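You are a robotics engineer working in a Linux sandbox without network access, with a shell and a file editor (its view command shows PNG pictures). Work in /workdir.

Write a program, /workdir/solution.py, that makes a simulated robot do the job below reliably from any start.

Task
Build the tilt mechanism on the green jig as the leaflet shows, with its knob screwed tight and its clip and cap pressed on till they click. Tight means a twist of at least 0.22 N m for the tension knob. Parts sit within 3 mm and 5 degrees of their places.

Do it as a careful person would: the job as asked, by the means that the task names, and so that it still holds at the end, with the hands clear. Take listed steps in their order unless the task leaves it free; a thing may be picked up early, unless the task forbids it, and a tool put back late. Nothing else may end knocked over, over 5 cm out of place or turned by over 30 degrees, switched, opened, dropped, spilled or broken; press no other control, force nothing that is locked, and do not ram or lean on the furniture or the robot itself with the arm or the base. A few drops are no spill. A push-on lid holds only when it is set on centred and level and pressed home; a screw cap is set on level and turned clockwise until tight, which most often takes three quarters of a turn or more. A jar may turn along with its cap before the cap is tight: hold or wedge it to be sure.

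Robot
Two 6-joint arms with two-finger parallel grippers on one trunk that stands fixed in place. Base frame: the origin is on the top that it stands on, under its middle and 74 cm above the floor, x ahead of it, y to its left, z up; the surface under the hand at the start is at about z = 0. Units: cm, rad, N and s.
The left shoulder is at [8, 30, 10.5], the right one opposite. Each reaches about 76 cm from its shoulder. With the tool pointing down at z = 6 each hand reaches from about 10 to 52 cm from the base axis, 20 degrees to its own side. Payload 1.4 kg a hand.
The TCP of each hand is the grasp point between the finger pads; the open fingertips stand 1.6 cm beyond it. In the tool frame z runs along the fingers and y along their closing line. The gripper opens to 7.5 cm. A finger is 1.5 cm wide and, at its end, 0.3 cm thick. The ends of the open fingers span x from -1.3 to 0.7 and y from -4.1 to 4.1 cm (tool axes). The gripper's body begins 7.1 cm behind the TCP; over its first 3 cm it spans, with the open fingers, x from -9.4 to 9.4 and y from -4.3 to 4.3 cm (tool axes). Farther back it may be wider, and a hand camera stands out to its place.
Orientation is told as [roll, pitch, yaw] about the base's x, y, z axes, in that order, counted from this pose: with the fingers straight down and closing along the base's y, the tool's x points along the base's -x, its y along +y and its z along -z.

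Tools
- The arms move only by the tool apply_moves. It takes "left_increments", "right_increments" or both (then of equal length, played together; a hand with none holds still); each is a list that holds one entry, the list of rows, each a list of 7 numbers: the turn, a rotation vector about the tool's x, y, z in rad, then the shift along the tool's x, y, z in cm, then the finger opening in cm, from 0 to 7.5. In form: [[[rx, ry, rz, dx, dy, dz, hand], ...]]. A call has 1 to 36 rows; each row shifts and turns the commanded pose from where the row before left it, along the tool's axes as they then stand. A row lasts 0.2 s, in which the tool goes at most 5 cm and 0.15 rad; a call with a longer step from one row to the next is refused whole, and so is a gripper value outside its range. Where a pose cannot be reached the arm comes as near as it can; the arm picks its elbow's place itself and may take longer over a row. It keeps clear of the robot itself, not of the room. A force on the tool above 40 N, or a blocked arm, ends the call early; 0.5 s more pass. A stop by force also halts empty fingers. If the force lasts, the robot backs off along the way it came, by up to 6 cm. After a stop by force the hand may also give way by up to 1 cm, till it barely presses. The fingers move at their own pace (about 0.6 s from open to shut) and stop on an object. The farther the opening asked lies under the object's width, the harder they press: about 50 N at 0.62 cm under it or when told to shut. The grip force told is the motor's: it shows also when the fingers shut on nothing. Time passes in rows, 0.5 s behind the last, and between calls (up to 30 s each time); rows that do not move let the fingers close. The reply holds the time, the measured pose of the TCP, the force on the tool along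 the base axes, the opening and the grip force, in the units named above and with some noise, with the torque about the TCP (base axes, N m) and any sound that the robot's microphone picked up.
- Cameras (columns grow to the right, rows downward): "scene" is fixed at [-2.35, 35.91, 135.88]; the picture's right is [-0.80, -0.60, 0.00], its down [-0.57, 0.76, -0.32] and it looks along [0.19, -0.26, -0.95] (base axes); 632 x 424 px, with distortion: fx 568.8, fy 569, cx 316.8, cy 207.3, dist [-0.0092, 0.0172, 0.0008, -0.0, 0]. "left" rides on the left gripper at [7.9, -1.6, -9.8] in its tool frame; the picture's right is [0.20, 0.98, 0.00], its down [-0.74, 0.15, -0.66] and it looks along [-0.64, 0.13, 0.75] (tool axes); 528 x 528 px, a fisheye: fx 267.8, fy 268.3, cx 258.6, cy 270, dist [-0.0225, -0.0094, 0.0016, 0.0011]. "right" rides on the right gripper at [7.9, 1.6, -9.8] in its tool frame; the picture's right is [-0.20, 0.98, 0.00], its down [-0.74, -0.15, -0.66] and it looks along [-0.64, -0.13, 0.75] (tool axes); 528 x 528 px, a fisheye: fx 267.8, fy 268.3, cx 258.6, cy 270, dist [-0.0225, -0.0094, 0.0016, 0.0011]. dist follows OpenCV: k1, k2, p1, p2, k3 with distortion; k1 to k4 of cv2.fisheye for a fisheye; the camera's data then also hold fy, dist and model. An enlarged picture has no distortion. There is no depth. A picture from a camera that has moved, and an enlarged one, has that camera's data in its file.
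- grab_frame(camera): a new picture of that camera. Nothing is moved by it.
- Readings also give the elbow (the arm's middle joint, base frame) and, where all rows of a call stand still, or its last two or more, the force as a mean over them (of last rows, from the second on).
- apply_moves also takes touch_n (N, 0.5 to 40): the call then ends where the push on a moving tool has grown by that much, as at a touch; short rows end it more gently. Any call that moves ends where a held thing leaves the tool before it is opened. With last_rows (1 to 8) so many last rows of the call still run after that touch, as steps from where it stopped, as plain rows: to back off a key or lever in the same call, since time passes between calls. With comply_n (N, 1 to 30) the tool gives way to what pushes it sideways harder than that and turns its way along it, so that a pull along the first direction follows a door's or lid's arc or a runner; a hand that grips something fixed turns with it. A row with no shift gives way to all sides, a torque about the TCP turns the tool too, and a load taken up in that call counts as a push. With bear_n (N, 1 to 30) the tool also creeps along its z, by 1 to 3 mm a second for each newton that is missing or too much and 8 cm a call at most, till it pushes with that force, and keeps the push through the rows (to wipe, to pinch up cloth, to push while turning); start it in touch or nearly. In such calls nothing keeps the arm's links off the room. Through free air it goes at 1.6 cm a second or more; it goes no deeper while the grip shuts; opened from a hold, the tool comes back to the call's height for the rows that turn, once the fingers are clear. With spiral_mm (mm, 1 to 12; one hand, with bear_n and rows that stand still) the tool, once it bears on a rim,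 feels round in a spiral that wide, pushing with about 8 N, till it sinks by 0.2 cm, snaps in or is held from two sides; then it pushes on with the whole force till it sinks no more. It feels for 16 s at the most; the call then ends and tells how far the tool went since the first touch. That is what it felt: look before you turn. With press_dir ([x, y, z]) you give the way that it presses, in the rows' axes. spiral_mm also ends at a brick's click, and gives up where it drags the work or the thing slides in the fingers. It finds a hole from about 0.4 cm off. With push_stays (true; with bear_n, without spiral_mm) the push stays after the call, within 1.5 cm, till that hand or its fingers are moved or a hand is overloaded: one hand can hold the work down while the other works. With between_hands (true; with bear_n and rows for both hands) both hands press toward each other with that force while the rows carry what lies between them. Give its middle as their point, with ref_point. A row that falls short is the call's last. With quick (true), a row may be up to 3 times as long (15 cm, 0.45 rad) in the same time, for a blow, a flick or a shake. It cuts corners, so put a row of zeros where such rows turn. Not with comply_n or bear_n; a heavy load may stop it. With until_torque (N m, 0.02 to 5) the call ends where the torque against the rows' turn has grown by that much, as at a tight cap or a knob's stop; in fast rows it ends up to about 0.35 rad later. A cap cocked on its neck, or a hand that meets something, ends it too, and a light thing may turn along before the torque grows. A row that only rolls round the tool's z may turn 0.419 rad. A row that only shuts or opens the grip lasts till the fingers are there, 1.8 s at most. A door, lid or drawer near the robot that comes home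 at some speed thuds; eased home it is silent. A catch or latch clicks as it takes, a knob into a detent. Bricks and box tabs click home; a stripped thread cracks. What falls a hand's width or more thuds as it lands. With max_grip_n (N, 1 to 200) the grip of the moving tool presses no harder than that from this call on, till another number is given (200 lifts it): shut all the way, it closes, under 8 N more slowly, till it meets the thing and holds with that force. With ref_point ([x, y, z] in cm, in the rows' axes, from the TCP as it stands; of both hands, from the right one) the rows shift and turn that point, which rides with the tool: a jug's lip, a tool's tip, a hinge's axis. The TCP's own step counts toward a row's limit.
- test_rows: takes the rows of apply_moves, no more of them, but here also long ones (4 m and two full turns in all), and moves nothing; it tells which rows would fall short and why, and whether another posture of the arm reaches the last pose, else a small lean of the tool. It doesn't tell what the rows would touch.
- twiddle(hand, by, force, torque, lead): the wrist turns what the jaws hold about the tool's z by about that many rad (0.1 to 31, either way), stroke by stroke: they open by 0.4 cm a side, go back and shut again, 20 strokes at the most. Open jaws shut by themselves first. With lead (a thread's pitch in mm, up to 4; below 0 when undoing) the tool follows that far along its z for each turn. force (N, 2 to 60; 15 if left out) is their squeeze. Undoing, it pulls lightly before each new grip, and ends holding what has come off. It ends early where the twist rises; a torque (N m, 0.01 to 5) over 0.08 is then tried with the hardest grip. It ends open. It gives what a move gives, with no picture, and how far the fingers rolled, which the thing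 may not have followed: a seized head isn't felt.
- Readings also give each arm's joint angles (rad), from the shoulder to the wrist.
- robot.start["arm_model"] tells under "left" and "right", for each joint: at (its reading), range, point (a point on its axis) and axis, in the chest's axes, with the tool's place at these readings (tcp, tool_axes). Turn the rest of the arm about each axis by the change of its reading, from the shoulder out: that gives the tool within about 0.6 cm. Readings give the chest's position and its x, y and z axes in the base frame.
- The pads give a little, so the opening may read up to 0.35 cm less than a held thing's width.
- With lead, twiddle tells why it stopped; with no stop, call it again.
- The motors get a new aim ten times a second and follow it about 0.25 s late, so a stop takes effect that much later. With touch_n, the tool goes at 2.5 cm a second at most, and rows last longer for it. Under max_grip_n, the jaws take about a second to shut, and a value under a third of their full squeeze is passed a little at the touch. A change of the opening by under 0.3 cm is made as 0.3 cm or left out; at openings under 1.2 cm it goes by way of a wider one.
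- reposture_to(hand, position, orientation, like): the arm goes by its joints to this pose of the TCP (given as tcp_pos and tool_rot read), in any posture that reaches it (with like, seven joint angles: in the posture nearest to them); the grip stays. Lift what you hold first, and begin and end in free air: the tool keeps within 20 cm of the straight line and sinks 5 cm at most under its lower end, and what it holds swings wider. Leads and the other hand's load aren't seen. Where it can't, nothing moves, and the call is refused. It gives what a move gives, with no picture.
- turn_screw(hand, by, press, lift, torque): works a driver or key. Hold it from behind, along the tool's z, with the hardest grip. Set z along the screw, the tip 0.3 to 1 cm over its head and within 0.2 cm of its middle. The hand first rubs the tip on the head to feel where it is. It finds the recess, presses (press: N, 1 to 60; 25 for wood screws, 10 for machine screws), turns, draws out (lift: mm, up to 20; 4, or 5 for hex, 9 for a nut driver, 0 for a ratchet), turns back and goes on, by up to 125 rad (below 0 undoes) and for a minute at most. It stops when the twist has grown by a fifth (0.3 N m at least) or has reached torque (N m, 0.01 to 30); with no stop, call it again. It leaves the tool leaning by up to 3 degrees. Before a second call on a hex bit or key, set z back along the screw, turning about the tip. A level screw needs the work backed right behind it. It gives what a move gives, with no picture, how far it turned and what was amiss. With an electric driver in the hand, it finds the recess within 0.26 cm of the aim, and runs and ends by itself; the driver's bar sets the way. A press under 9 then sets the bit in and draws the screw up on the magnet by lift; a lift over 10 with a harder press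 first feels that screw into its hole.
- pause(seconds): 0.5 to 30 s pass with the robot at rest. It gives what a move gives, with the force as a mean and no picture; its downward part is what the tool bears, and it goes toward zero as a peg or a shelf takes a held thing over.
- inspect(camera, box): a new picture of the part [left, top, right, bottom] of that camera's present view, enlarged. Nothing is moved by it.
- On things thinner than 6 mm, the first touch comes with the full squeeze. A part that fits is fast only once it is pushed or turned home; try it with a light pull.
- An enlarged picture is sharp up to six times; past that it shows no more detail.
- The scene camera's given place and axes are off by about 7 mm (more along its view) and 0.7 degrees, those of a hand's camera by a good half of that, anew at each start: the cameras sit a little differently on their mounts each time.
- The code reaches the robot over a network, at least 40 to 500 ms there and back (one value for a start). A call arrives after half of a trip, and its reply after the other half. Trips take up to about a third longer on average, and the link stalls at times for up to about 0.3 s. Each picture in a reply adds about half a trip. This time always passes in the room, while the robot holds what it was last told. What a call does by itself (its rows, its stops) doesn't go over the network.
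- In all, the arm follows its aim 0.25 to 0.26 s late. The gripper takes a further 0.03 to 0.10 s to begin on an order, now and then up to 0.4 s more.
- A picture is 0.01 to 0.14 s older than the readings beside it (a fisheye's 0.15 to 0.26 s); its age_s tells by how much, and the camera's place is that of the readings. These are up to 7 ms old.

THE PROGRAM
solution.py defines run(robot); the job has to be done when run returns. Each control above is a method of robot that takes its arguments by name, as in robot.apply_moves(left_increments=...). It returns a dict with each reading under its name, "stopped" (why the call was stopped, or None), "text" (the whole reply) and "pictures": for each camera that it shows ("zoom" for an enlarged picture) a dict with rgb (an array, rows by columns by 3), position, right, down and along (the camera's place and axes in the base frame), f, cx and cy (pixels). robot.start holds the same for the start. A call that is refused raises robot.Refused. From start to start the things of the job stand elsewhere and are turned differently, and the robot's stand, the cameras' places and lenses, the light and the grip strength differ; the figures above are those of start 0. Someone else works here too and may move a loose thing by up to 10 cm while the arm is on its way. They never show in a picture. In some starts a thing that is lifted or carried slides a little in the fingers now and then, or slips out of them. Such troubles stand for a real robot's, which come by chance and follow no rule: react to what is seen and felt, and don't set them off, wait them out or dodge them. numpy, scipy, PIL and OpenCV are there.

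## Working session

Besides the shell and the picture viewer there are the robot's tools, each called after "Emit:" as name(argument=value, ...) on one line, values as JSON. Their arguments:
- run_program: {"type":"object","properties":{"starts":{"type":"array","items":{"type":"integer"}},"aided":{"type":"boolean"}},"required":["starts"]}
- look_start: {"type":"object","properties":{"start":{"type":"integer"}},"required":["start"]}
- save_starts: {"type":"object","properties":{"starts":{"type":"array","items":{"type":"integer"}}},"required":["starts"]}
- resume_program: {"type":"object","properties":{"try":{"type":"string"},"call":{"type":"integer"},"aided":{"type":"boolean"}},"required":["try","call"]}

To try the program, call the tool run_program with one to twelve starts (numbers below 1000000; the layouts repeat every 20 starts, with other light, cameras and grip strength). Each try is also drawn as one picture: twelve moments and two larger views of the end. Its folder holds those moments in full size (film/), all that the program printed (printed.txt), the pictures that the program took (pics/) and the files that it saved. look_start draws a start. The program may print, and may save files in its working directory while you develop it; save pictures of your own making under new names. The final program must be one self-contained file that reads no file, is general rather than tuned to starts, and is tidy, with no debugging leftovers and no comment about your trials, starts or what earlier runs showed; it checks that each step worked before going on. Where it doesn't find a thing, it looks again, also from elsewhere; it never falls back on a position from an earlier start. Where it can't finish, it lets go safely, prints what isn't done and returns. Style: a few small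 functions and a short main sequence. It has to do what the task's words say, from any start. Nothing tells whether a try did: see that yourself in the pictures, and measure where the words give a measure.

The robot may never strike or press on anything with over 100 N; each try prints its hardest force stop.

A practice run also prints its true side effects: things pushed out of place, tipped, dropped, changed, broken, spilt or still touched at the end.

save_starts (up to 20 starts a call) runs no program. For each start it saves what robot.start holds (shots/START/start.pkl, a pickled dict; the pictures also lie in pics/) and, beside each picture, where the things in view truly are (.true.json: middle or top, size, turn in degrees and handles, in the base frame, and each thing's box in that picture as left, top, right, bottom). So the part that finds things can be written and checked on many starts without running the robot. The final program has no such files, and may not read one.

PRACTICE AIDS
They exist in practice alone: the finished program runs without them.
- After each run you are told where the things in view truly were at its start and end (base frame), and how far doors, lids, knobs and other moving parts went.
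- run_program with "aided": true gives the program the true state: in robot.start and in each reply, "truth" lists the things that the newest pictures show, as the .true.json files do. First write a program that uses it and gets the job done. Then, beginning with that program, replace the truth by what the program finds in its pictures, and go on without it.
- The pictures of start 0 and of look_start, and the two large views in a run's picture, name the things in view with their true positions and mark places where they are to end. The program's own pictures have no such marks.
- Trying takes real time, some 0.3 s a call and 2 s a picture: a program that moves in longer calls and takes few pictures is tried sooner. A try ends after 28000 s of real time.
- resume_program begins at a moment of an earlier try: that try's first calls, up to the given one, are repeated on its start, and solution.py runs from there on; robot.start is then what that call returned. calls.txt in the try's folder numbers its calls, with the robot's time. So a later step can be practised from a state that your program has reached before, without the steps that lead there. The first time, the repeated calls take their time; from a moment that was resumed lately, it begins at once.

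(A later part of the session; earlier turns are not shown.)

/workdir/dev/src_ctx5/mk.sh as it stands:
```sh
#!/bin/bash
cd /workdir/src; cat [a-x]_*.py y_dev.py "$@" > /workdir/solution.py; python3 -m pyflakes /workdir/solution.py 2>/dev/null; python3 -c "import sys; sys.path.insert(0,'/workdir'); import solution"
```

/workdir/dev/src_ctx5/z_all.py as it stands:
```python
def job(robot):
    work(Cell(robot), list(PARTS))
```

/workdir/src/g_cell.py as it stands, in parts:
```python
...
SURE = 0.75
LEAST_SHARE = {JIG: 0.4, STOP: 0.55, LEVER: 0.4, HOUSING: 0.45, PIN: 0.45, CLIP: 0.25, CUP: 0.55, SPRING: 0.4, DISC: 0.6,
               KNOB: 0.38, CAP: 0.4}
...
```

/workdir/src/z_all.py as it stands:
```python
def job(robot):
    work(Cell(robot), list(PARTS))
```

```bash
sleep 45; cat /tmp/t2.txt; cd /workdir/src; sed -i 's/LEVER: 0.4,/LEVER: 0.45,/; s/SPRING: 0.4,/SPRING: 0.45,/' g_cell.py; ./mk.sh z_all.py
```

```text
 0 stop 0.2l15|leve 1.6l25|hous 4.2l-25* 0.8l45*|pin 1.5r45|clip 1.0r35|cup 1.2r35|spri 1.5r35|disc 0.9r35|knob 0.4r35|cap 1.4r45 7
 1 stop 0.1l5|leve 1.4l25|hous 0.7l35|pin 1.5l45|clip 1.6l55|cup 1.0l35|spri 1.2r45|disc 0.9l35|knob 0.5r45|cap 1.6l45 5
 2 stop 0.1l5|leve 3.5l15 1.5l15|hous 0.9l35|pin 2.7r45|clip 1.1l35|cup 1.2r45|spri 1.2r45|disc 1.1r45|knob 0.5r45|cap 1.5l45 5
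 3 stop 0.1l5|leve 1.7l15|hous 3.9l35*|pin 1.5l45|clip 1.1l45|cup 1.0l35|spri 1.2r45|disc 1.0r45|knob 0.5l45|cap 1.5l45 5
 4 stop 0.3l25|leve 1.3l25|hous 1.4r55|pin 1.5r45|clip 1.0r35|cup 1.2r35|spri 1.0r35|disc 0.9r35|knob 0.4r35|cap 2.1l55 5
 5 stop 0.1l5|leve 1.2l15|hous 3.6l-5* 0.7l35*|pin 1.5l45|clip 1.6l55|cup 1.2r45|spri 1.0l35|disc 1.0r45|knob 0.4l35|cap 1.5l45 6
 6 stop 0.1l5|leve 4.7l45|hous 2.4l55*|pin 1.5r45|clip 2.3l45*|cup 1.0l35|spri 1.2r45|disc 1.1r45|knob 0.5r45|cap 1.6l45 6
 7 stop 0.2l15|leve 1.6l25|hous 0.7l45|pin 1.5r45|clip 1.0r35|cup 1.2r35|spri 1.0r35|disc 0.9r35|knob 0.4r35|cap 3.4l-15 1.4r45 7
 8 stop 0.1l5|leve 3.6l15 1.5l15|hous 1.0l35|pin 1.7l45|clip 1.7l45|cup 1.0l35|spri 1.6r45|disc 0.9l35|knob 0.5r45|cap 1.7l45 5
 9 stop 0.2l15|leve 3.5l15 1.5l15|hous 0.7l35|pin 1.5l45|clip 0.9l25|cup 1.1l35|spri 1.6r45|disc 1.0l45|knob 0.5r45|cap 2.3l45 5
10 stop 0.1l5|leve 3.6l15 1.5l15|hous 0.8l35*|pin 1.5l45|clip 2.8r65|cup 1.2r45|spri 1.0l35|disc 0.9l35|knob 0.5r45|cap 1.5l45 5
11 stop 0.1l5|leve 1.2l15|hous 0.8l35|pin 1.5r45|clip 2.3l45*|cup 1.1l45|spri 1.2r45|disc 1.0r45|knob 0.5l45|cap 2.5l45 5
12 stop 0.1l5|leve 1.5l15|hous 0.7l35|pin 1.8r55|clip 2.5l45*|cup 1.0l35|spri 1.6r45|disc 1.0l45|knob 0.5r45|cap 1.6l45 5
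13 stop 0.1l5|leve 1.6l15|hous 2.7l25*|pin 1.5r45|clip 2.7r65|cup 1.0l35|spri 1.2r45|disc 1.0l45|knob 0.5r45|cap 1.7l45 5
14 stop 0.1l5|leve 2.3l15|hous 1.3l35*|pin 1.6r45|clip 2.8r65|cup 1.2r45|spri 1.0l35|disc 1.0r45|knob 0.5l45|cap 1.5l45 5
15 stop 0.2l15|leve 1.3l25|hous 1.0r55|pin 1.5r45|clip 1.0r35|cup 1.2r35|spri 1.1r35|disc 0.9r35|knob 0.4r35|cap 1.4r45 5
16 stop 0.3l25|leve 3.5l15 1.5l15|hous 1.5l45*|pin 1.5l45|clip 1.6l55|cup 1.2r45|spri 1.0l35|disc 0.9l35|knob 0.5r45|cap 1.6l45 5
17 stop 0.1l5|leve 1.6l15|hous 0.4l35|pin 1.6l45|clip 2.8r65|cup 1.2r45|spri 1.0l35|disc 1.0r45|knob 0.5l45|cap 1.5l45 5
18 stop 0.2l15|leve 3.3l15 1.3r25|hous 3.3l-5* 0.8l45*|pin 1.5r45|clip 1.1r35|cup 1.2r35|spri 3.4r65|disc 0.9r35|knob 0.8r35|cap 1.9r55 6
19 stop 0.1l5|leve 1.5l15|hous 0.4l35|pin 1.5r45|clip 1.1r45|cup 1.1r25|spri 1.0r35|disc 1.0r35|knob 0.4r35|cap 1.8r45 5
```

Emit:
run_program(starts=[120,121,122,123,124,125,126,127], aided=true)

```text
start 120: the program ran to its end; ended at 1182 s after 815 calls; force stops 0; side effects: none; picture: runs/023_start120/film.png
truly, at the start (base frame, cm): rubber stop middle [30.2, 16.3, 0.7], turned -146.0 degrees; height lever middle [27.5, 36.7, 0.7], turned -161.0 degrees; rocker housing middle [49.9, 32.4, 2.6], turned 78.0 degrees; pivot pin middle [34.2, -20.2, 2.6], turned -101.0 degrees; spring cup middle [21.8, -9.9, 0.6], turned -140.0 degrees; tension spring middle [9.6, -15.9, 2.0], turned -120.0 degrees; thrust disc middle [27.1, -36.6, 0.5], turned -142.0 degrees; pin clip middle [33.4, -24.9, 3.8], turned -101.0 degrees; tension knob middle [47.5, -23.8, 1.5], turned 35.0 degrees; knob cap middle [22.3, -1.3, 0.9], turned 166.0 degrees; pin rest middle [33.9, -22.6, 1.4], turned -101.0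 degrees; mounting plate middle [41.4, -2.0, 6.6], turned -90.0 degrees; stock box middle [69.9, 45.0, 4.5], turned -87.0 degrees; stock box middle [68.9, -48.0, 5.0], turned -92.0 degrees; tilt mechanism leaflet middle [65.0, -2.6, 13.3], turned -92.0 degrees
truly, at the end (base frame, cm): height lever middle [35.8, 2.0, 2.0], turned -90.0 degrees; rocker housing middle [41.4, -1.9, 5.4], turned -90.0 degrees; pivot pin middle [41.4, -2.5, 3.9], turned -91.0 degrees; spring cup middle [41.3, -8.3, 6.0], turned -141.0 degrees; tension spring middle [41.2, -8.3, 7.7], turned -106.0 degrees; thrust disc middle [41.4, -8.3, 10.1], turned -69.0 degrees; pin clip middle [45.2, -2.6, 4.1], turned -89.0 degrees; tension knob middle [41.3, -8.2, 12.1], turned 64.0 degrees; knob cap middle [41.3, -8.2, 13.7], turned 148.0 degrees; pin rest middle [33.9, -22.7, 1.4], turned -101.0 degrees

start 121: the program ran to its end; ended at 1140 s after 816 calls; force stops 0; side effects: none; picture: runs/023_start121/film.png
truly, at the start (base frame, cm): rubber stop middle [22.2, 30.6, 0.7], turned 83.0 degrees; height lever middle [46.3, 47.8, 0.7], turned -12.0 degrees; rocker housing middle [39.7, 30.4, 2.6], turned -6.0 degrees; pivot pin middle [33.0, -13.9, 2.6], turned -113.0 degrees; spring cup middle [20.6, 4.0, 0.6], turned -25.0 degrees; tension spring middle [50.9, -10.3, 2.0], turned -3.0 degrees; thrust disc middle [43.4, -8.0, 0.5], turned -2.0 degrees; pin clip middle [31.2, -18.4, 3.8], turned -113.0 degrees; tension knob middle [55.6, -17.5, 1.5], turned 64.0 degrees; knob cap middle [27.1, 15.0, 0.9], turned 81.0 degrees; pin rest middle [32.2, -16.2, 1.4], turned -113.0 degrees; mounting plate middle [41.4, 8.0, 6.6], turned -90.0 degrees; stock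 box middle [68.9, -38.0, 5.0], turned -92.0 degrees; tilt mechanism leaflet middle [66.7, 10.1, 13.3], turned -91.0 degrees; stock box middle [69.9, 55.0, 4.5], turned -87.0 degrees
truly, at the end (base frame, cm): height lever middle [36.0, 12.0, 2.0], turned -90.0 degrees; rocker housing middle [41.4, 8.1, 5.4], turned -90.0 degrees; pivot pin middle [41.4, 7.4, 3.9], turned -90.0 degrees; spring cup middle [41.4, 1.7, 6.0], turned -10.0 degrees; tension spring middle [41.3, 1.6, 7.7], turned -3.0 degrees; thrust disc middle [41.4, 1.8, 10.1], turned 14.0 degrees; pin clip middle [45.2, 7.4, 4.1], turned -92.0 degrees; tension knob middle [41.4, 1.8, 12.1], turned 60.0 degrees; knob cap middle [41.4, 1.8, 13.7], turned 97.0 degrees; pin rest middle [32.2, -16.2, 1.4], turned -113.0 degrees
the height lever isn't between the fingers

start 122: the program ran to its end; ended at 1189 s after 821 calls; force stops 0; side effects: none; picture: runs/023_start122/film.png
truly, at the start (base frame, cm): rubber stop middle [41.9, 25.4, 0.7], turned 79.0 degrees; height lever middle [37.0, 49.8, 0.7], turned 147.0 degrees; rocker housing middle [33.2, 32.7, 2.6], turned 7.0 degrees; pivot pin middle [25.0, -1.7, 2.6], turned -102.0 degrees; spring cup middle [47.9, -9.5, 0.6], turned 15.0 degrees; tension spring middle [38.2, -15.2, 2.0], turned 67.0 degrees; thrust disc middle [56.1, -19.6, 0.5], turned -110.0 degrees; pin clip middle [24.1, -6.4, 3.8], turned -102.0 degrees; tension knob middle [40.7, -28.7, 1.5], turned 121.0 degrees; knob cap middle [55.7, 40.1, 0.9], turned 6.0 degrees; mounting plate middle [41.4, 8.0, 6.6], turned -90.0 degrees; stock box middle [68.9, -38.0, 5.0], turned -92.0 degrees; pin rest middle [24.6, -4.1, 1.4], turned -102.0 degrees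; tilt mechanism leaflet middle [63.6, 6.0, 13.3], turned -87.0 degrees; stock box middle [69.9, 55.0, 4.5], turned -87.0 degrees
truly, at the end (base frame, cm): height lever middle [36.0, 12.0, 2.0], turned -90.0 degrees; rocker housing middle [41.4, 8.0, 5.4], turned -90.0 degrees; pivot pin middle [41.4, 7.4, 3.9], turned -90.0 degrees; spring cup middle [41.4, 1.8, 6.0], turned -1.0 degrees; tension spring middle [41.5, 1.8, 7.7], turned 98.0 degrees; thrust disc middle [41.4, 1.8, 10.1], turned -111.0 degrees; pin clip middle [45.2, 7.4, 4.1], turned -91.0 degrees; tension knob middle [41.3, 1.8, 12.1], turned 132.0 degrees; knob cap middle [41.3, 1.8, 13.7], turned -55.0 degrees

start 123: the program ran to its end; ended at 1664 s after 1283 calls; force stops 0; side effects: none; picture: runs/023_start123/film.png
truly, at the start (base frame, cm): rubber stop middle [28.4, 2.9, 0.7], turned -34.0 degrees; height lever middle [30.0, 39.6, 0.7], turned 51.0 degrees; rocker housing middle [49.0, 31.4, 2.6], turned 63.0 degrees; pivot pin middle [36.7, -9.7, 2.6], turned -111.0 degrees; spring cup middle [17.9, -9.7, 0.6], turned -97.0 degrees; tension spring middle [52.4, -10.0, 2.0], turned 134.0 degrees; thrust disc middle [30.1, -22.6, 0.5], turned -167.0 degrees; pin clip middle [35.2, -14.3, 3.8], turned -111.0 degrees; tension knob middle [20.6, 6.1, 1.5], turned 1.0 degrees; knob cap middle [30.7, 24.0, 0.9], turned 63.0 degrees; pin rest middle [36.0, -12.0, 1.4], turned -111.0 degrees; mounting plate middle [41.4, 8.0, 6.6], turned -90.0 degrees; stock box middle [68.9, -38.0, 5.0], turned -92.0 degrees; tilt mechanism leaflet middle [66.8, 8.0, 13.3], turned -90.0 degrees; stock box middle [69.9, 55.0, 4.5], turned -87.0 degrees
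truly, at the end (base frame, cm): rubber stop middle [41.4, 15.4, 2.0], turned 15.0 degrees; height lever middle [36.1, 11.9, 2.0], turned -90.0 degrees; rocker housing middle [42.6, 12.3, 6.0], turned -104.0 degrees; pivot pin middle [36.7, -9.7, 2.6], turned -111.0 degrees; spring cup middle [17.9, -9.7, 0.6], turned -97.0 degrees; tension spring middle [52.4, -10.0, 2.0], turned 134.0 degrees; thrust disc middle [30.1, -22.6, 0.5], turned -167.0 degrees; pin clip middle [35.2, -14.3, 3.8], turned -111.0 degrees; tension knob middle [20.6, 6.1, 1.5], turned 1.0 degrees; knob cap middle [30.7, 24.0, 0.9], turned 63.0 degrees
the rocker housing doesn't go into its seat
the rocker housing doesn't go into its seat
the rocker housing isn't between the fingers
Stopped: the rocker housing isn't between the fingers. Not fitted: rocker housing, pivot pin, pin clip, spring cup, tension spring, thrust disc, tension knob, knob cap.

start 124: the program ran to its end; ended at 1480 s after 1039 calls; force stops 3, the hardest at 43 N; side effects: none; picture: runs/023_start124/film.png
truly, at the start (base frame, cm): rubber stop middle [51.5, 12.7, 0.7], turned 0.0 degrees; height lever middle [30.2, 36.5, 0.7], turned -77.0 degrees; rocker housing middle [32.1, 19.7, 2.6], turned 32.0 degrees; pivot pin middle [41.3, -22.5, 2.6], turned -103.0 degrees; spring cup middle [26.7, -32.5, 0.6], turned 111.0 degrees; tension spring middle [42.5, -44.1, 2.0], turned -52.0 degrees; thrust disc middle [52.7, -26.6, 0.5], turned -162.0 degrees; pin clip middle [40.3, -27.3, 3.8], turned -103.0 degrees; tension knob middle [25.0, -6.0, 1.5], turned -87.0 degrees; knob cap middle [47.2, 17.5, 0.9], turned -38.0 degrees; pin rest middle [40.8, -24.9, 1.4], turned -103.0 degrees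; mounting plate middle [41.4, -2.0, 6.6], turned -90.0 degrees; stock box middle [69.9, 45.0, 4.5], turned -87.0 degrees; stock box middle [68.9, -48.0, 5.0], turned -92.0 degrees; tilt mechanism leaflet middle [66.8, -2.0, 13.3], turned -90.0 degrees
truly, at the end (base frame, cm): height lever middle [36.1, 2.0, 2.0], turned -90.0 degrees; rocker housing middle [41.4, -2.0, 5.4], turned -89.0 degrees; pivot pin middle [41.5, -2.6, 3.9], turned -90.0 degrees; spring cup middle [41.4, -8.3, 6.0], turned -171.0 degrees; tension spring middle [41.4, -8.4, 7.7], turned -15.0 degrees; thrust disc middle [41.4, -8.3, 10.1], turned -148.0 degrees; pin clip middle [45.3, -2.6, 4.1], turned -88.0 degrees; tension knob middle [41.4, -8.2, 12.1], turned -118.0 degrees; knob cap middle [41.4, -8.2, 13.7], turned -97.0 degrees; pin rest middle [40.9, -25.0, 1.4], turned -103.0 degrees
the rocker housing isn't between the fingers
the tension spring isn't between the fingers
the knob cap doesn't click

start 125: the program ran to its end; ended at 332 s after 267 calls; force stops 0; side effects: none; picture: runs/023_start125/film.png
truly, at the start (base frame, cm): rubber stop middle [29.2, 19.1, 0.7], turned -41.0 degrees; height lever middle [41.5, 44.1, 0.7], turned -74.0 degrees; rocker housing middle [21.9, 26.5, 2.6], turned 86.0 degrees; pivot pin middle [39.4, -3.9, 2.6], turned -91.0 degrees; spring cup middle [48.3, -10.1, 0.6], turned 8.0 degrees; tension spring middle [27.7, -8.0, 2.0], turned -85.0 degrees; thrust disc middle [28.2, -30.7, 0.5], turned 8.0 degrees; pin clip middle [39.4, -8.7, 3.8], turned -91.0 degrees; tension knob middle [21.9, -2.1, 1.5], turned 91.0 degrees; knob cap middle [43.1, 32.3, 0.9], turned -33.0 degrees; mounting plate middle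 [41.4, 13.0, 6.6], turned -90.0 degrees; tilt mechanism leaflet middle [63.6, 26.1, 13.3], turned -86.0 degrees; pin rest middle [39.5, -6.3, 1.4], turned -91.0 degrees; stock box middle [68.9, -33.0, 5.0], turned -92.0 degrees; stock box middle [69.9, 60.0, 4.5], turned -87.0 degrees
truly, at the end (base frame, cm): rubber stop middle [41.4, 20.4, 2.0], turned -27.0 degrees; height lever middle [36.0, 17.0, 2.0], turned -90.0 degrees; rocker housing middle [15.8, 29.7, 2.6], turned 116.0 degrees; pivot pin middle [39.4, -3.9, 2.6], turned -91.0 degrees; spring cup middle [48.3, -10.1, 0.6], turned 8.0 degrees; tension spring middle [27.7, -8.0, 2.0], turned -85.0 degrees; thrust disc middle [28.2, -30.7, 0.5], turned 8.0 degrees; pin clip middle [39.4, -8.7, 3.8], turned -91.0 degrees; tension knob middle [21.9, -2.1, 1.5], turned 91.0 degrees; knob cap middle [43.1, 32.3, 0.9], turned -33.0 degrees
the left arm is held up on its way
the rocker housing isn't between the fingers
the rocker housing isn't between the fingers
Stopped: the rocker housing isn't between the fingers. Not fitted: rocker housing, pivot pin, pin clip, spring cup, tension spring, thrust disc, tension knob, knob cap.

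start 126: the program ran to its end; ended at 625 s after 542 calls; force stops 0; side effects: none; picture: runs/023_start126/film.png
truly, at the start (base frame, cm): rubber stop middle [22.2, 9.6, 0.7], turned 127.0 degrees; height lever middle [52.6, 48.8, 0.7], turned -148.0 degrees; rocker housing middle [44.7, 32.3, 2.6], turned 164.0 degrees; pivot pin middle [34.5, -10.1, 2.6], turned -76.0 degrees; spring cup middle [15.0, -2.2, 0.6], turned -149.0 degrees; tension spring middle [43.0, -23.4, 2.0], turned 15.0 degrees; thrust disc middle [24.8, -31.0, 0.5], turned -169.0 degrees; pin clip middle [35.8, -14.8, 3.8], turned -76.0 degrees; tension knob middle [42.2, -33.3, 1.5], turned 119.0 degrees; knob cap middle [23.5, 24.5, 0.9], turned -125.0 degrees; pin rest middle [35.2, -12.4, 1.4], turned -76.0 degrees; mounting plate middle [41.4, 8.0, 6.6], turned -90.0 degrees; stock box middle [68.9, -38.0, 5.0], turned -92.0 degrees; tilt mechanism leaflet middle [66.2, 5.8, 13.3], turned -91.0 degrees; stock box middle [69.9, 55.0, 4.5], turned -87.0 degrees
truly, at the end (base frame, cm): height lever middle [35.9, 12.0, 2.0], turned -90.0 degrees; rocker housing middle [41.5, 8.1, 5.4], turned -90.0 degrees; pivot pin middle [41.2, 7.6, 3.9], turned -90.0 degrees; spring cup middle [15.0, -2.2, 0.6], turned -149.0 degrees; tension spring middle [43.0, -23.4, 2.0], turned 15.0 degrees; thrust disc middle [24.8, -31.0, 0.5], turned -169.0 degrees; pin clip middle [35.6, -14.4, 3.8], turned -79.0 degrees; tension knob middle [42.2, -33.3, 1.5], turned 119.0 degrees; knob cap middle [23.5, 24.5, 0.9], turned -125.0 degrees
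the rocker housing isn't between the fingers
the right arm can't reach its goal
the right arm can't reach its goal
the right arm can't reach its goal
Stopped: the right arm can't reach its goal. Not fitted: pin clip, spring cup, tension spring, thrust disc, tension knob, knob cap.

start 127: the program ran to its end; ended at 871 s after 710 calls; force stops 0; side effects: none; picture: runs/023_start127/film.png
truly, at the start (base frame, cm): rubber stop middle [24.9, 17.1, 0.7], turned 97.0 degrees; height lever middle [32.2, 27.4, 0.7], turned 171.0 degrees; rocker housing middle [43.5, 25.8, 2.6], turned -107.0 degrees; pivot pin middle [39.6, -19.9, 2.6], turned -77.0 degrees; spring cup middle [23.6, -28.8, 0.6], turned 15.0 degrees; tension spring middle [50.0, -19.8, 2.0], turned -150.0 degrees; thrust disc middle [32.4, -38.0, 0.5], turned 1.0 degrees; pin clip middle [40.8, -24.6, 3.8], turned -77.0 degrees; tension knob middle [23.1, 1.1, 1.5], turned 161.0 degrees; knob cap middle [16.5, 28.2, 0.9], turned 89.0 degrees; pin rest middle [40.3, -22.3, 1.4], turned -77.0 degrees; mounting plate middle [41.4, -2.0, 6.6], turned -90.0 degrees; stock box middle [69.9, 45.0, 4.5], turned -87.0 degrees; stock box middle [68.9, -48.0, 5.0], turned -92.0 degrees; tilt mechanism leaflet middle [66.8, -2.0, 13.3], turned -90.0 degrees
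truly, at the end (base frame, cm): height lever middle [35.8, 1.9, 2.0], turned -90.0 degrees; rocker housing middle [41.4, -2.0, 5.4], turned -90.0 degrees; pivot pin middle [41.3, -2.5, 3.9], turned -90.0 degrees; spring cup middle [41.4, -8.3, 6.0], turned 89.0 degrees; tension spring middle [41.3, -8.4, 7.7], turned -136.0 degrees; pin clip middle [45.2, -2.5, 4.1], turned -90.0 degrees; tension knob middle [41.3, -8.2, 12.1], turned 152.0 degrees; knob cap middle [41.3, -8.2, 13.7], turned 43.0 degrees
```

```bash
cd /workdir; grep -hE "TROUBLE|PECK|TAKEN|>>" runs/023_start12{0,1,2,7}/notes.txt | grep -vE "PECK.*0.00 -?0.00 -?0.00" | cut -c1-210 | head -60
```

```text
 133    refit 0.76 56.43 [0.04 -0.30 -0.04 -0.05 0.01 -0.04] slid 0.97 98.71 [0.03 -0.26 -0.18 0.01 0.03 -0.15] TAKEN
 169    refit 0.61 173.47 [-0.09 -0.34 -0.43 0.04 0.03 -0.01] slid 0.78 221.34 [-0.00 -0.36 -0.60 0.04 0.05 -0.02] TAKEN
 250 PECK rocker housing [-0.14 0.14 0.00]
 298    refit 0.45 176.24 [-0.28 0.85 0.35 -0.04 0.01 0.05] slid 0.88 345.27 [-0.40 3.21 0.15 0.10 0.03 0.13] TAKEN
 329    refit 0.46 85.69 [-0.06 -0.04 -0.49 -0.03 0.01 -0.02] slid 0.78 117.12 [0.03 4.10 0.28 0.02 -0.01 0.08] TAKEN
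 432    >> apply_moves heard: snap
 436    refit 0.69 27.00 [-0.02 0.03 0.03 0.02 0.00 0.00] slid 0.98 41.00 [-0.16 4.53 0.13 0.48 0.02 -0.20] TAKEN
 526    refit 0.36 30.19 [0.04 0.04 -0.02 0.02 -0.01 -0.04] slid 0.58 51.47 [-0.05 -0.85 -0.04 0.20 0.01 -0.23] TAKEN
 646 PECK tension knob [-0.16 -0.12 0.00]
 659 PECK tension knob [0.16 0.12 0.00]
 755    >> apply_moves stopped in row 15 (right hand): the torque grew by the amount asked; the commanded pose is now the measured one
 805    >> apply_moves heard: snap
 148 TROUBLE the height lever isn't between the fingers
 155    >> apply_moves heard: thud
 183    refit 0.70 197.57 [0.03 -0.85 -0.74 0.01 0.02 -0.08] slid 0.82 229.52 [0.25 -3.66 -0.55 -0.03 0.03 -0.07] TAKEN
 197 PECK height lever [-0.20 -0.03 0.00]
 211 PECK height lever [0.20 0.03 0.00]
 228 PECK height lever [0.03 -0.17 0.00]
 245 PECK height lever [-0.03 0.17 0.00]
 293    refit 0.23 105.67 [0.23 0.60 0.34 0.12 -0.02 -0.04] slid 0.86 412.36 [0.23 -0.91 0.79 0.29 0.00 0.36] TAKEN
 321    refit 0.77 358.19 [-0.03 -0.44 0.07 -0.01 0.00 0.01] slid 0.86 401.76 [-0.01 -0.03 0.01 -0.01 0.00 -0.01] TAKEN
 428    refit 0.63 76.90 [-0.50 0.49 0.53 0.08 0.09 -0.08] slid 0.78 101.00 [-0.80 0.04 0.11 0.22 0.09 0.11] TAKEN
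 455    >> apply_moves heard: snap
 537    refit 0.17 13.93 [0.01 0.12 -0.00 -0.04 -0.00 0.00] slid 0.64 68.61 [0.31 -1.42 -0.34 0.29 -0.03 -0.01] TAKEN
 761    >> apply_moves stopped in row 3 (right hand): the torque grew by the amount asked; the commanded pose is now the measured one
 806    >> apply_moves heard: snap
 119    refit 0.76 71.24 [0.02 0.24 -0.02 -0.03 0.01 -0.04] slid 0.89 83.20 [0.11 0.18 -0.06 -0.03 0.02 -0.06] TAKEN
 132    refit 0.92 68.00 [0.03 0.09 -0.03 0.02 0.01 -0.02] slid 0.97 95.00 [-0.17 -0.20 -0.02 0.03 0.02 -0.05] TAKEN
 179    refit 0.29 102.81 [-0.04 0.05 -0.19 0.01 0.00 0.05] slid 0.70 244.93 [-0.11 0.46 0.31 0.12 0.04 -0.08] TAKEN
 197 PECK height lever [-0.19 -0.05 0.00]
 211 PECK height lever [0.19 0.05 0.00]
 276 PECK rocker housing [-0.16 0.12 0.00]
 343    refit 0.85 99.74 [0.04 -0.23 0.24 -0.02 -0.02 -0.04] slid 0.93 120.12 [0.10 1.14 0.78 -0.00 -0.02 -0.05] TAKEN
 448    >> apply_moves heard: snap
 478    refit 0.40 69.96 [-0.09 0.47 0.12 -0.00 0.01 -0.02] slid 0.78 138.71 [-0.33 0.00 0.05 0.11 0.04 0.07] TAKEN
 545    refit 0.21 22.14 [-0.02 0.15 0.04 0.06 0.00 0.03] slid 0.49 48.10 [-0.16 -1.60 0.13 0.17 0.03 0.20] TAKEN
 746    >> apply_moves stopped in row 15 (right hand): the torque grew by the amount asked; the commanded pose is now the measured one
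 759    >> apply_moves stopped in row 2 (right hand): the torque grew by the amount asked; the commanded pose is now the measured one
 811    >> apply_moves heard: snap
 131    refit 0.91 67.45 [0.04 0.29 -0.07 -0.01 0.01 -0.02] slid 0.98 99.74 [0.03 0.03 -0.13 -0.03 0.02 -0.01] TAKEN
 367    >> apply_moves heard: snap
 442    refit 0.36 17.86 [0.01 0.12 -0.01 0.03 -0.00 0.00] slid 0.59 28.85 [-0.05 -2.05 0.03 -0.00 0.01 -0.16] TAKEN
 632    >> apply_moves stopped in row 15 (right hand): the torque grew by the amount asked; the commanded pose is now the measured one
 700    >> apply_moves heard: snap
```

```bash
cd /workdir; awk '/CHECKPOINT rocker housing/{p=1} p' runs/023_start125/notes.txt | cut -c1-250 | head -60
```

```text
 185 CHECKPOINT rocker housing
 185 plan rocker housing 3.64 left 3.73 -2.68 0.15 [-22.00 0.00 0.00] [0.00 0.00 0.00]
 190 examine rocker housing left 0.87 341.47 [-19.29 19.60 -0.02] 86.29 RIGHT 0.28 0.3
 190 hover [0.19 0.31 -0.08 -0.13 -0.06 0.01]
 193 sight rocker housing 0.78 295.41 [-0.12 0.00 0.16 -0.01 0.03 0.03] 0.01
 198 grip 3.75 56.90 [-0.20 2.30 -0.60] [4.71 -8.80 5.31]
 201    refit 0.85 311.96 [-0.34 0.28 -0.12 -0.03 0.02 0.02] slid 0.85 310.00 [-0.42 0.32 -0.15 -0.03 0.02 0.03] 
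 202    >> apply_moves left hand out of reach, approached as far as the arm can: row 17 (row 17: the arm would meet the robot's body; short by 0.1 cm and 0.052 rad)
 203    >> apply_moves left hand out of reach, approached as far as the arm can: row 5 (row 5: the arm would meet the robot's body; short by 0.2 cm and 0.105 rad)
 203 TROUBLE the left arm is held up on its way
 215    >> apply_moves left hand out of reach, approached as far as the arm can: row 3 (row 3: joint 4 at its end (1 is at the shoulder); short by 1.5 cm and 0.035 rad)
 215 plan rocker housing 3.69 left 3.73 -2.68 0.15 [-22.00 0.00 0.00] [0.00 0.00 0.00]
 220 examine rocker housing left 0.50 196.47 [-19.27 19.11 -0.04] 78.29 RIGHT 0.57 5.3
 220 guess rocker housing 0.54 [-18.52 18.86 0.00]
 221 examine rocker housing left 0.89 351.02 [-18.45 18.92 -0.01] 73.37 RIGHT 0.33 0.4
 221 hover [0.03 0.32 -13.07 0.85 -0.71 -0.02]
 221 plan rocker housing 4.16 left 3.73 -2.65 0.15 [-22.00 0.00 0.00] [0.00 0.00 0.00]
 226 examine rocker housing left 0.92 284.90 [-18.46 18.96 -0.07] 73.39 RIGHT 0.32 0.4
 226 hover [0.13 0.04 0.02 -0.01 0.04 -0.06]
 232 sight rocker housing 0.88 336.64 [-0.07 0.35 0.09 -0.03 0.00 0.06] -0.01
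 242 grip 3.62 57.00 [-0.20 -3.30 -0.10] [6.91 -7.17 5.47]
 245    refit 0.26 89.04 [-0.04 -0.11 0.01 -0.01 0.00 0.03] slid 0.57 213.28 [0.10 0.05 -1.01 0.57 -0.13 0.02] TAKEN
 246    >> apply_moves stopped in row 10 (left hand): the held thing left the tool; the commanded pose is now the measured one
 246 TROUBLE the rocker housing isn't between the fingers
 250 guess rocker housing 0.65 [-27.91 22.13 0.00]
 251 examine rocker housing scene 0.76 268.83 [-28.45 22.23 -0.07] 116.45 RIGHT 0.14 0.4
 251 plan rocker housing 4.21 left 3.73 -1.89 0.05 [-22.00 0.00 0.00] [0.00 0.00 0.00]
 256 examine rocker housing left 0.80 314.21 [-28.69 22.23 0.01] 116.46 RIGHT 0.30 0.5
 256 hover [-0.15 0.15 0.01 -0.24 -0.00 0.07]
 257    >> apply_moves left hand out of reach, approached as far as the arm can: row 3 (row 3: the arm would meet the robot's body; short by 1.2 cm and 0.0 rad)
 258    >> apply_moves left hand out of reach, approached as far as the arm can: row 1 (row 1: the arm would meet the robot's body; short by 0.7 cm and 0.0 rad)
 259    >> apply_moves left hand out of reach, approached as far as the arm can: row 1 (row 1: the arm would meet the robot's body; short by 0.7 cm and 0.0 rad)
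 260    >> apply_moves left hand out of reach, approached as far as the arm can: row 1 (row 1: the arm would meet the robot's body; short by 0.7 cm and 0.0 rad)
 262 sight rocker housing 0.76 295.15 [0.07 0.12 0.33 -0.01 -0.02 0.00] 0.01
 263    >> apply_moves left hand out of reach, approached as far as the arm can: row 1 (row 1: the arm would meet the robot's body; short by 1.0 cm and 0.0 rad)
 265 grip 0.00 41.20 [1.30 -0.70 0.90] [7.28 -7.17 8.23]
 265 TROUBLE the rocker housing isn't between the fingers
 267 real time 239.42 cpu 36.88
```

View /workdir/runs/023_start125/film.png

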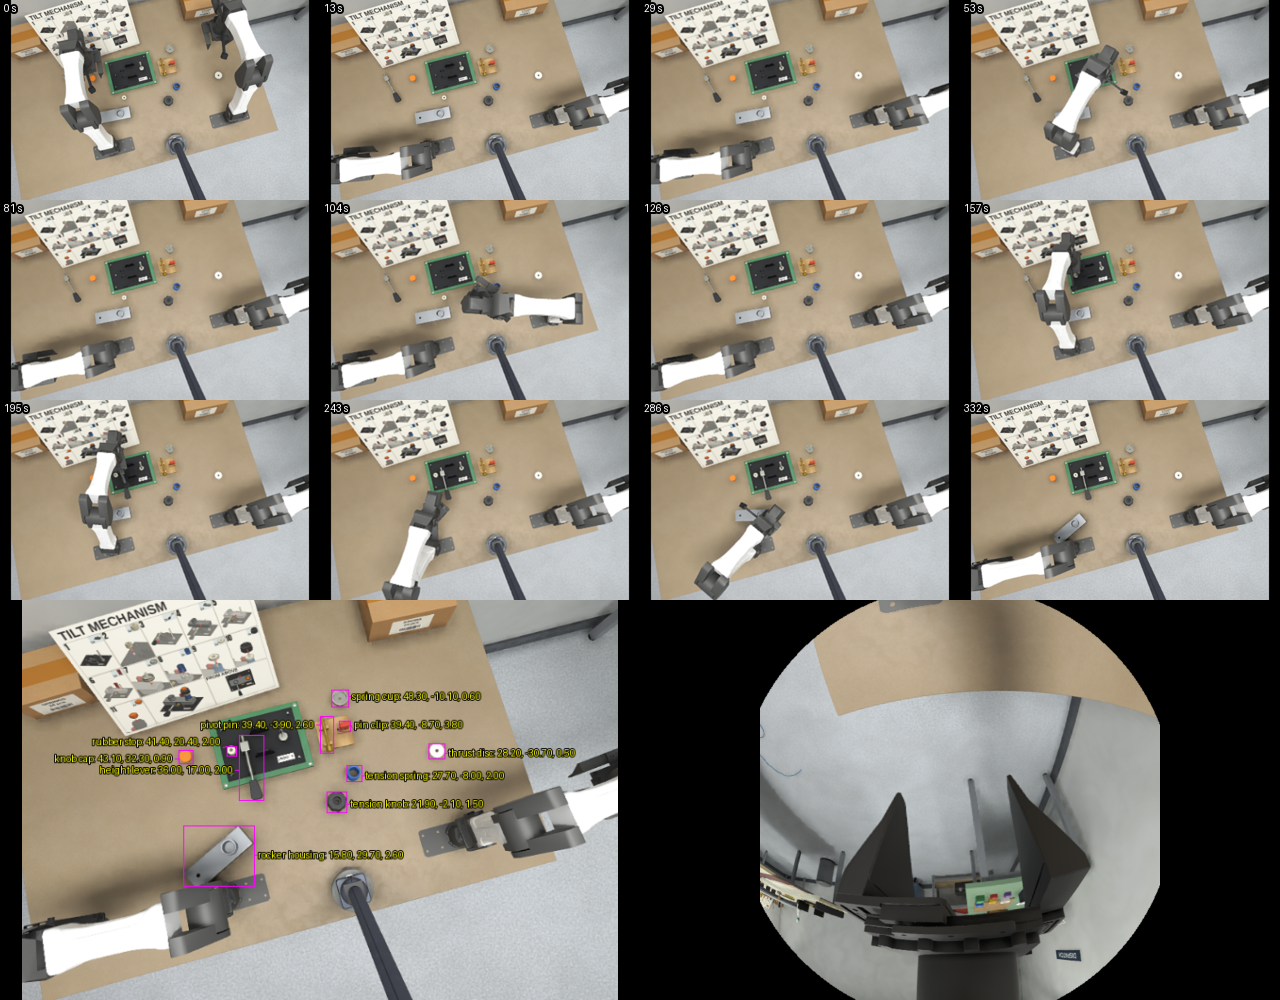

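```bash
cd /workdir; awk '/CHECKPOINT height lever$/{p=1} /CHECKPOINT rocker/{p=0} p' runs/023_start121/notes.txt | grep -v " jig " | awk '/ push /{if(!q)print; q=1; l=$0; next} {if(q)print l; q=0; print}' | cut -c1-200 | head -60
```

```text
 133 CHECKPOINT height lever
 133 plan height lever 1.39 left 2.20 1.36 0.25 [0.00 4.03 1.30] [0.00 0.00 0.00]
 138 examine height lever left 0.56 133.06 [5.70 44.95 -0.13] 78.53 RIGHT 0.32 0.5
 138 guess height lever 0.49 [5.60 44.87 0.00]
 139 examine height lever left 0.62 148.61 [5.44 45.44 -0.22] 80.12 RIGHT 0.54 2.1
 139 hover [0.37 -0.09 2.14 -0.53 0.41 -0.20]
 143 sight height lever 0.57 242.60 [-0.18 -0.02 -1.01 0.14 -0.12 0.32] 0.10
 148 grip 0.66 53.30 [5.10 1.90 3.10] [0.24 -0.00 1.95]
 148 TROUBLE the height lever isn't between the fingers
 152 guess height lever 0.54 [-3.61 -64.65 0.00]
 153 examine height lever scene 0.15 34.74 [-13.60 -64.90 -0.00] -172.29 WRONG 109.86 103.7
 153 guess height lever 0.32 [-27.36 -40.74 0.00]
 154 examine height lever scene 0.25 51.56 [-24.48 -49.61 -0.00] -75.26 WRONG 87.49 -159.3
 155    >> apply_moves heard: thud
 158 guess height lever 0.51 [-32.76 49.08 0.00]
 159 examine height lever left 0.58 127.65 [-32.46 48.89 0.20] 84.09 RIGHT 0.83 1.1
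 159 plan height lever 1.18 left 2.20 1.47 0.15 [0.00 4.03 1.30] [0.00 0.00 0.00]
 164 examine height lever left 0.67 162.85 [-32.78 48.68 0.13] 84.67 RIGHT 0.88 1.7
 164 guess height lever 0.54 [-32.76 49.08 0.00]
 165 examine height lever left 0.61 153.45 [-33.84 38.41 0.05] -97.50 RIGHT 1.12 179.5
 165 hover [0.02 0.02 0.59 -0.32 -0.22 -0.06]
 169 sight height lever 0.58 254.23 [0.11 0.01 0.47 -0.04 -0.05 0.19] 0.32
 174 grip 2.13 53.30 [-1.10 -1.30 3.50] [0.26 0.00 2.01]
 178    refit 0.78 286.72 [-0.09 -1.37 -0.30 0.02 0.02 -0.09] slid 0.83 303.29 [-0.05 -2.87 -0.17 -0.01 0.02 -0.07] 
 178 CHECKPOINT height lever held
 179 PECK height lever [0.00 0.00 0.00]
 183    refit 0.70 197.57 [0.03 -0.85 -0.74 0.01 0.02 -0.08] slid 0.82 229.52 [0.25 -3.66 -0.55 -0.03 0.03 -0.07] TAKEN
 183 align miss [0.57 2.63 0.13 -0.23 -0.03 -0.75] est-true [0.16 0.06 -0.20] tilt 3
 188    refit 0.80 216.13 [0.06 -0.11 -0.03 0.00 0.00 -0.00] slid 0.80 215.89 [0.24 -0.22 -0.03 0.00 0.00 0.00] 
 188 align miss [-0.14 0.51 -0.13 -0.10 -0.02 -0.05] est-true [0.08 0.05 -0.19] tilt 1
 188    push 2.15 lag 0.15 off [0.14 -0.51 0.13 0.11 0.03 2.15] [-1.30 0.40 -0.50] 2.13
 196    push 1.08 lag 0.51 off [-0.40 0.28 0.10 -0.11 -0.05 1.08] [3.10 -1.70 10.40] 2.13
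 197 PECK height lever [-0.20 -0.03 0.00]
 201    refit 0.81 217.88 [0.04 0.04 -0.02 0.01 0.01 -0.01] slid 0.81 218.51 [0.24 -0.07 -0.03 0.00 0.00 -0.00] 
 201 align miss [0.23 -0.25 -0.23 -0.08 -0.18 -0.13] est-true [0.14 0.05 -0.15] tilt 0
 201    push 2.22 lag 0.00 off [-0.23 0.25 0.23 -0.13 0.14 2.22] [4.60 -1.60 0.00] 2.13
 210    push 1.06 lag 0.48 off [0.06 -0.16 0.02 -0.21 -0.01 1.06] [4.70 -1.50 8.90] 2.13
 211 PECK height lever [0.20 0.03 0.00]
 215    refit 0.82 220.61 [0.07 -0.05 0.06 0.00 0.00 0.00] slid 0.84 225.28 [0.30 -0.06 0.03 0.02 -0.00 -0.01] 
 215 align miss [0.06 0.54 0.13 0.09 0.14 -0.36] est-true [0.09 0.03 -0.19] tilt 1
 219    refit 0.80 216.66 [0.08 -0.14 0.06 -0.00 0.01 0.01] slid 0.83 222.93 [0.45 -0.28 0.05 -0.01 0.00 0.01] 
 219 align miss [-0.08 0.39 -0.01 -0.11 0.02 -0.01] est-true [0.09 0.05 -0.23] tilt 1
 219    push 2.11 lag 0.01 off [0.08 -0.39 0.01 0.32 0.01 2.10] [-5.10 1.50 -1.30] 2.13
 227    push 1.04 lag 0.46 off [-0.21 -0.23 0.05 0.17 0.04 1.04] [-0.80 0.40 9.30] 2.13
 228 PECK height lever [0.03 -0.17 0.00]
 232    refit 0.80 216.02 [0.05 -0.04 0.05 -0.00 0.01 0.00] slid 0.80 215.21 [0.32 -0.20 0.05 -0.00 0.00 0.00] 
 232 align miss [-0.01 -0.20 -0.10 -0.18 -0.23 -0.10] est-true [0.07 0.09 -0.18] tilt 0
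 236    refit 0.83 223.83 [0.05 0.04 0.05 0.00 0.01 0.00] slid 0.83 223.28 [0.28 -0.14 0.06 0.00 0.00 0.01] 
 236 align miss [-0.01 -0.34 -0.02 -0.05 -0.10 -0.04] est-true [0.14 0.06 -0.13] tilt 0
 236    push 2.14 lag 0.00 off [0.01 0.34 0.02 0.06 -0.08 2.14] [5.00 -2.40 -0.60] 2.13
 244    push 1.04 lag 0.49 off [-0.32 -0.26 0.22 -0.00 -0.12 1.04] [3.20 -0.10 8.60] 2.13
 245 PECK height lever [-0.03 0.17 0.00]
 249    refit 0.82 221.52 [0.06 0.01 0.08 0.00 0.00 -0.00] slid 0.84 225.67 [0.27 -0.07 0.07 0.00 0.00 0.00] 
 249 align miss [0.26 0.32 0.29 0.00 0.28 -0.26] est-true [0.14 0.04 -0.17] tilt 1
 254    refit 0.82 219.63 [0.05 0.06 0.06 0.00 0.01 -0.00] slid 0.82 218.58 [0.27 0.01 0.04 0.00 0.00 0.00] 
 254 align miss [-0.02 0.02 0.05 0.05 0.03 -0.02] est-true [0.10 0.07 -0.18] tilt 0
 254    push 2.12 lag 0.02 off [0.02 -0.02 -0.05 -0.08 0.13 2.12] [3.10 -2.10 0.70] 2.13
 262    push -0.14 lag 0.14 off [-0.21 -0.14 0.16 0.01 0.09 -0.14] [-0.50 0.50 0.90] 2.13
 262    press 0.00 0.36 lag 0.14 off [0.00 0.00 0.00 0.00 0.00 0.00] [-0.50 0.50 0.90] 2.13
 263    press 0.10 0.36 lag 0.34 off [-0.06 0.00 -0.12 -0.01 -0.03 -0.10] [5.20 -2.50 7.50] 2.13
```

```bash
cd /workdir; cat > dev/nt.sh <<'E'
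#!/bin/bash
# nt.sh RUN_DIR FROM TO : notes with push runs folded
awk -v a=$2 -v b=$3 '$1>=a && $1<=b' /workdir/runs/$1/notes.txt | grep -vE "${4:-XXXX}" | awk '/ (push|press) /{if(!q)print; q++; l=$0; next} {if(q>1)print l; q=0; print}' | cut -c1-${W:-190}
E
chmod +x dev/nt.sh; grep -n "CHECKPOINT\|TROUBLE" runs/023_start123/notes.txt | cut -c1-100; dev/nt.sh 023_start123 185 340
```

```text
53:  90 CHECKPOINT rubber stop
60: 107 CHECKPOINT rubber stop held
84: 134 CHECKPOINT height lever
95: 153 CHECKPOINT height lever held
120: 182 CHECKPOINT rocker housing
129: 199 CHECKPOINT rocker housing held
565: 681 TROUBLE the rocker housing doesn't go into its seat
578: 725 CHECKPOINT rocker housing held
1001:1233 TROUBLE the rocker housing doesn't go into its seat
1013:1278 CHECKPOINT rocker housing held
1015:1281 TROUBLE the rocker housing isn't between the fingers
 187 examine rocker housing left 0.74 288.50 [10.07 29.07 -0.28] 62.77 RIGHT 0.49 -0.2
 187 guess rocker housing 0.53 [10.25 28.63 0.00]
 188 examine rocker housing left 0.74 287.70 [10.06 29.06 -0.28] 62.76 RIGHT 0.50 -0.2
 188 hover [0.31 0.39 0.18 -0.43 0.19 -0.29]
 191 sight rocker housing 0.83 313.81 [0.05 0.19 0.04 0.06 0.02 0.01] -0.27
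 196 grip 3.77 54.10 [-5.80 0.10 -0.10] [-7.02 -5.09 7.38]
 199    refit 0.79 291.05 [-0.10 0.08 0.03 0.06 0.01 0.13] slid 0.82 302.07 [-0.08 -0.12 0.09 0.10 0.02 0.07] 
 199 CHECKPOINT rocker housing held
 200 PECK rocker housing [0.00 0.00 0.00]
 204    jig 0.87 312.08 [-0.04 0.36 -0.01 -0.08 0.00 -0.21]
 204    refit 0.32 159.78 [0.01 0.53 0.15 0.20 -0.03 0.05] slid 0.78 408.80 [-0.03 4.58 -0.02 0.70 -0.00 0.68] TAKEN
 204 align miss [-4.17 -2.48 0.04 0.31 -0.06 -0.20] est-true [-0.11 0.07 0.11] tilt 5
 212    jig 0.90 334.17 [-0.22 0.27 0.16 0.04 -0.03 -0.18]
 212    refit 0.75 407.97 [-0.00 -0.01 0.01 -0.00 0.00 -0.00] slid 0.75 411.00 [-0.00 -0.02 0.03 -0.01 -0.00 0.01] 
 212 align miss [-0.47 0.02 0.18 0.10 -0.02 -0.03] est-true [-0.11 0.10 0.11] tilt 1
 212    push 9.94 lag 0.00 off [0.47 -0.02 -0.18 -0.08 0.10 9.94] [-0.70 -0.20 -5.50] 3.77
 239    push 3.51 lag 0.41 off [-0.73 -0.33 -0.19 0.17 -0.11 3.51] [3.50 2.30 2.80] 3.65
 242    jig 0.80 265.06 [-0.27 0.23 -0.25 -0.16 -0.22 -0.28]
 242    refit 0.24 117.24 [-0.01 0.43 0.19 0.04 -0.02 0.06] slid 0.34 164.30 [0.53 1.99 0.26 0.26 -0.04 0.22] TAKEN
 245    push 3.10 lag 0.00 off [0.32 0.15 0.10 0.28 0.17 3.10] [3.80 0.70 1.50] 3.65
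 258    push 1.52 lag 0.54 off [0.98 -0.46 0.15 0.34 0.64 1.52] [-5.00 2.90 8.30] 3.65
 259 PECK rocker housing [0.00 0.00 0.00]
 263    jig 0.89 319.90 [-0.30 0.24 -0.06 -0.09 -0.26 -0.18]
 263    refit 0.34 166.88 [0.07 0.15 0.14 0.08 -0.03 0.03] slid 0.34 174.59 [-0.14 -0.30 -0.11 0.02 0.10 -0.35] 
 263 align miss [-2.11 -1.10 0.19 0.50 -0.64 0.38] est-true [0.84 0.18 -2.42] tilt 46
 270    jig 0.90 338.01 [-0.32 0.28 -0.02 -0.01 -0.20 -0.21]
 270    refit 0.32 160.05 [-0.11 0.08 0.21 0.08 -0.01 0.04] slid 0.35 184.23 [0.11 0.52 -0.66 -0.14 0.12 0.13] 
 270 align miss [-0.03 0.23 -0.08 0.12 0.08 -0.02] est-true [0.89 0.08 -2.38] tilt 48
 270    push 10.01 lag 0.00 off [0.03 -0.23 0.08 -0.04 -0.02 10.01] [0.30 -0.80 -4.00] 3.65
 288    push 3.34 lag 0.16 off [-0.05 -0.09 0.11 0.10 0.11 3.34] [0.70 -1.40 -1.70] 3.65
 291    jig 0.75 238.71 [0.04 0.24 0.21 0.02 -0.22 -0.28]
 291    refit 0.35 173.12 [-0.03 0.23 0.16 0.10 -0.02 0.06] slid 0.36 173.77 [-0.08 0.33 0.11 0.09 -0.01 0.10] 
 291    push 3.41 lag 0.00 off [-0.33 0.10 -0.11 0.03 0.16 3.41] [0.70 -0.10 -1.60] 3.65
 304    push 1.26 lag 0.53 off [1.13 -1.20 -0.04 0.36 0.91 1.26] [-1.30 3.30 8.10] 3.65
 305 PECK rocker housing [0.00 0.00 0.00]
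 309    jig 0.91 331.59 [-0.18 0.35 -0.05 -0.06 -0.24 -0.21]
 309    refit 0.27 131.85 [-0.14 0.14 0.18 0.07 -0.01 0.08] slid 0.32 169.09 [0.05 0.15 0.03 0.30 0.04 -0.38] TAKEN
 309 align miss [-1.78 -0.78 -0.25 0.62 -0.96 -0.13] est-true [0.67 0.57 -2.18] tilt 47
 315    jig 0.92 340.84 [-0.23 0.29 -0.05 -0.05 -0.21 -0.27]
 315    refit 0.33 175.18 [0.05 -0.13 0.07 0.00 -0.00 -0.02] slid 0.34 177.91 [0.19 -0.63 -0.61 -0.50 0.10 0.31] 
 315 align miss [-0.26 -0.13 0.11 0.02 -0.07 0.01] est-true [0.67 0.53 -2.22] tilt 48
 315    push 9.94 lag 0.00 off [0.26 0.13 -0.11 -0.00 0.13 9.94] [-1.60 0.50 -3.00] 3.65
 330    push 3.40 lag 0.02 off [-0.23 -0.06 0.12 0.11 -0.02 3.40] [0.70 -0.70 -2.00] 3.65
 333    jig 0.78 241.43 [-0.22 0.41 0.11 -0.01 -0.16 -0.23]
 333    refit 0.35 176.92 [0.01 0.24 -0.12 0.04 0.02 0.02] slid 0.38 189.76 [-0.01 -1.82 0.61 -0.43 0.01 -0.01] 
 333    push 3.31 lag 0.00 off [0.05 0.07 0.14 0.05 -0.05 3.31] [2.00 0.60 -1.30] 3.65
```

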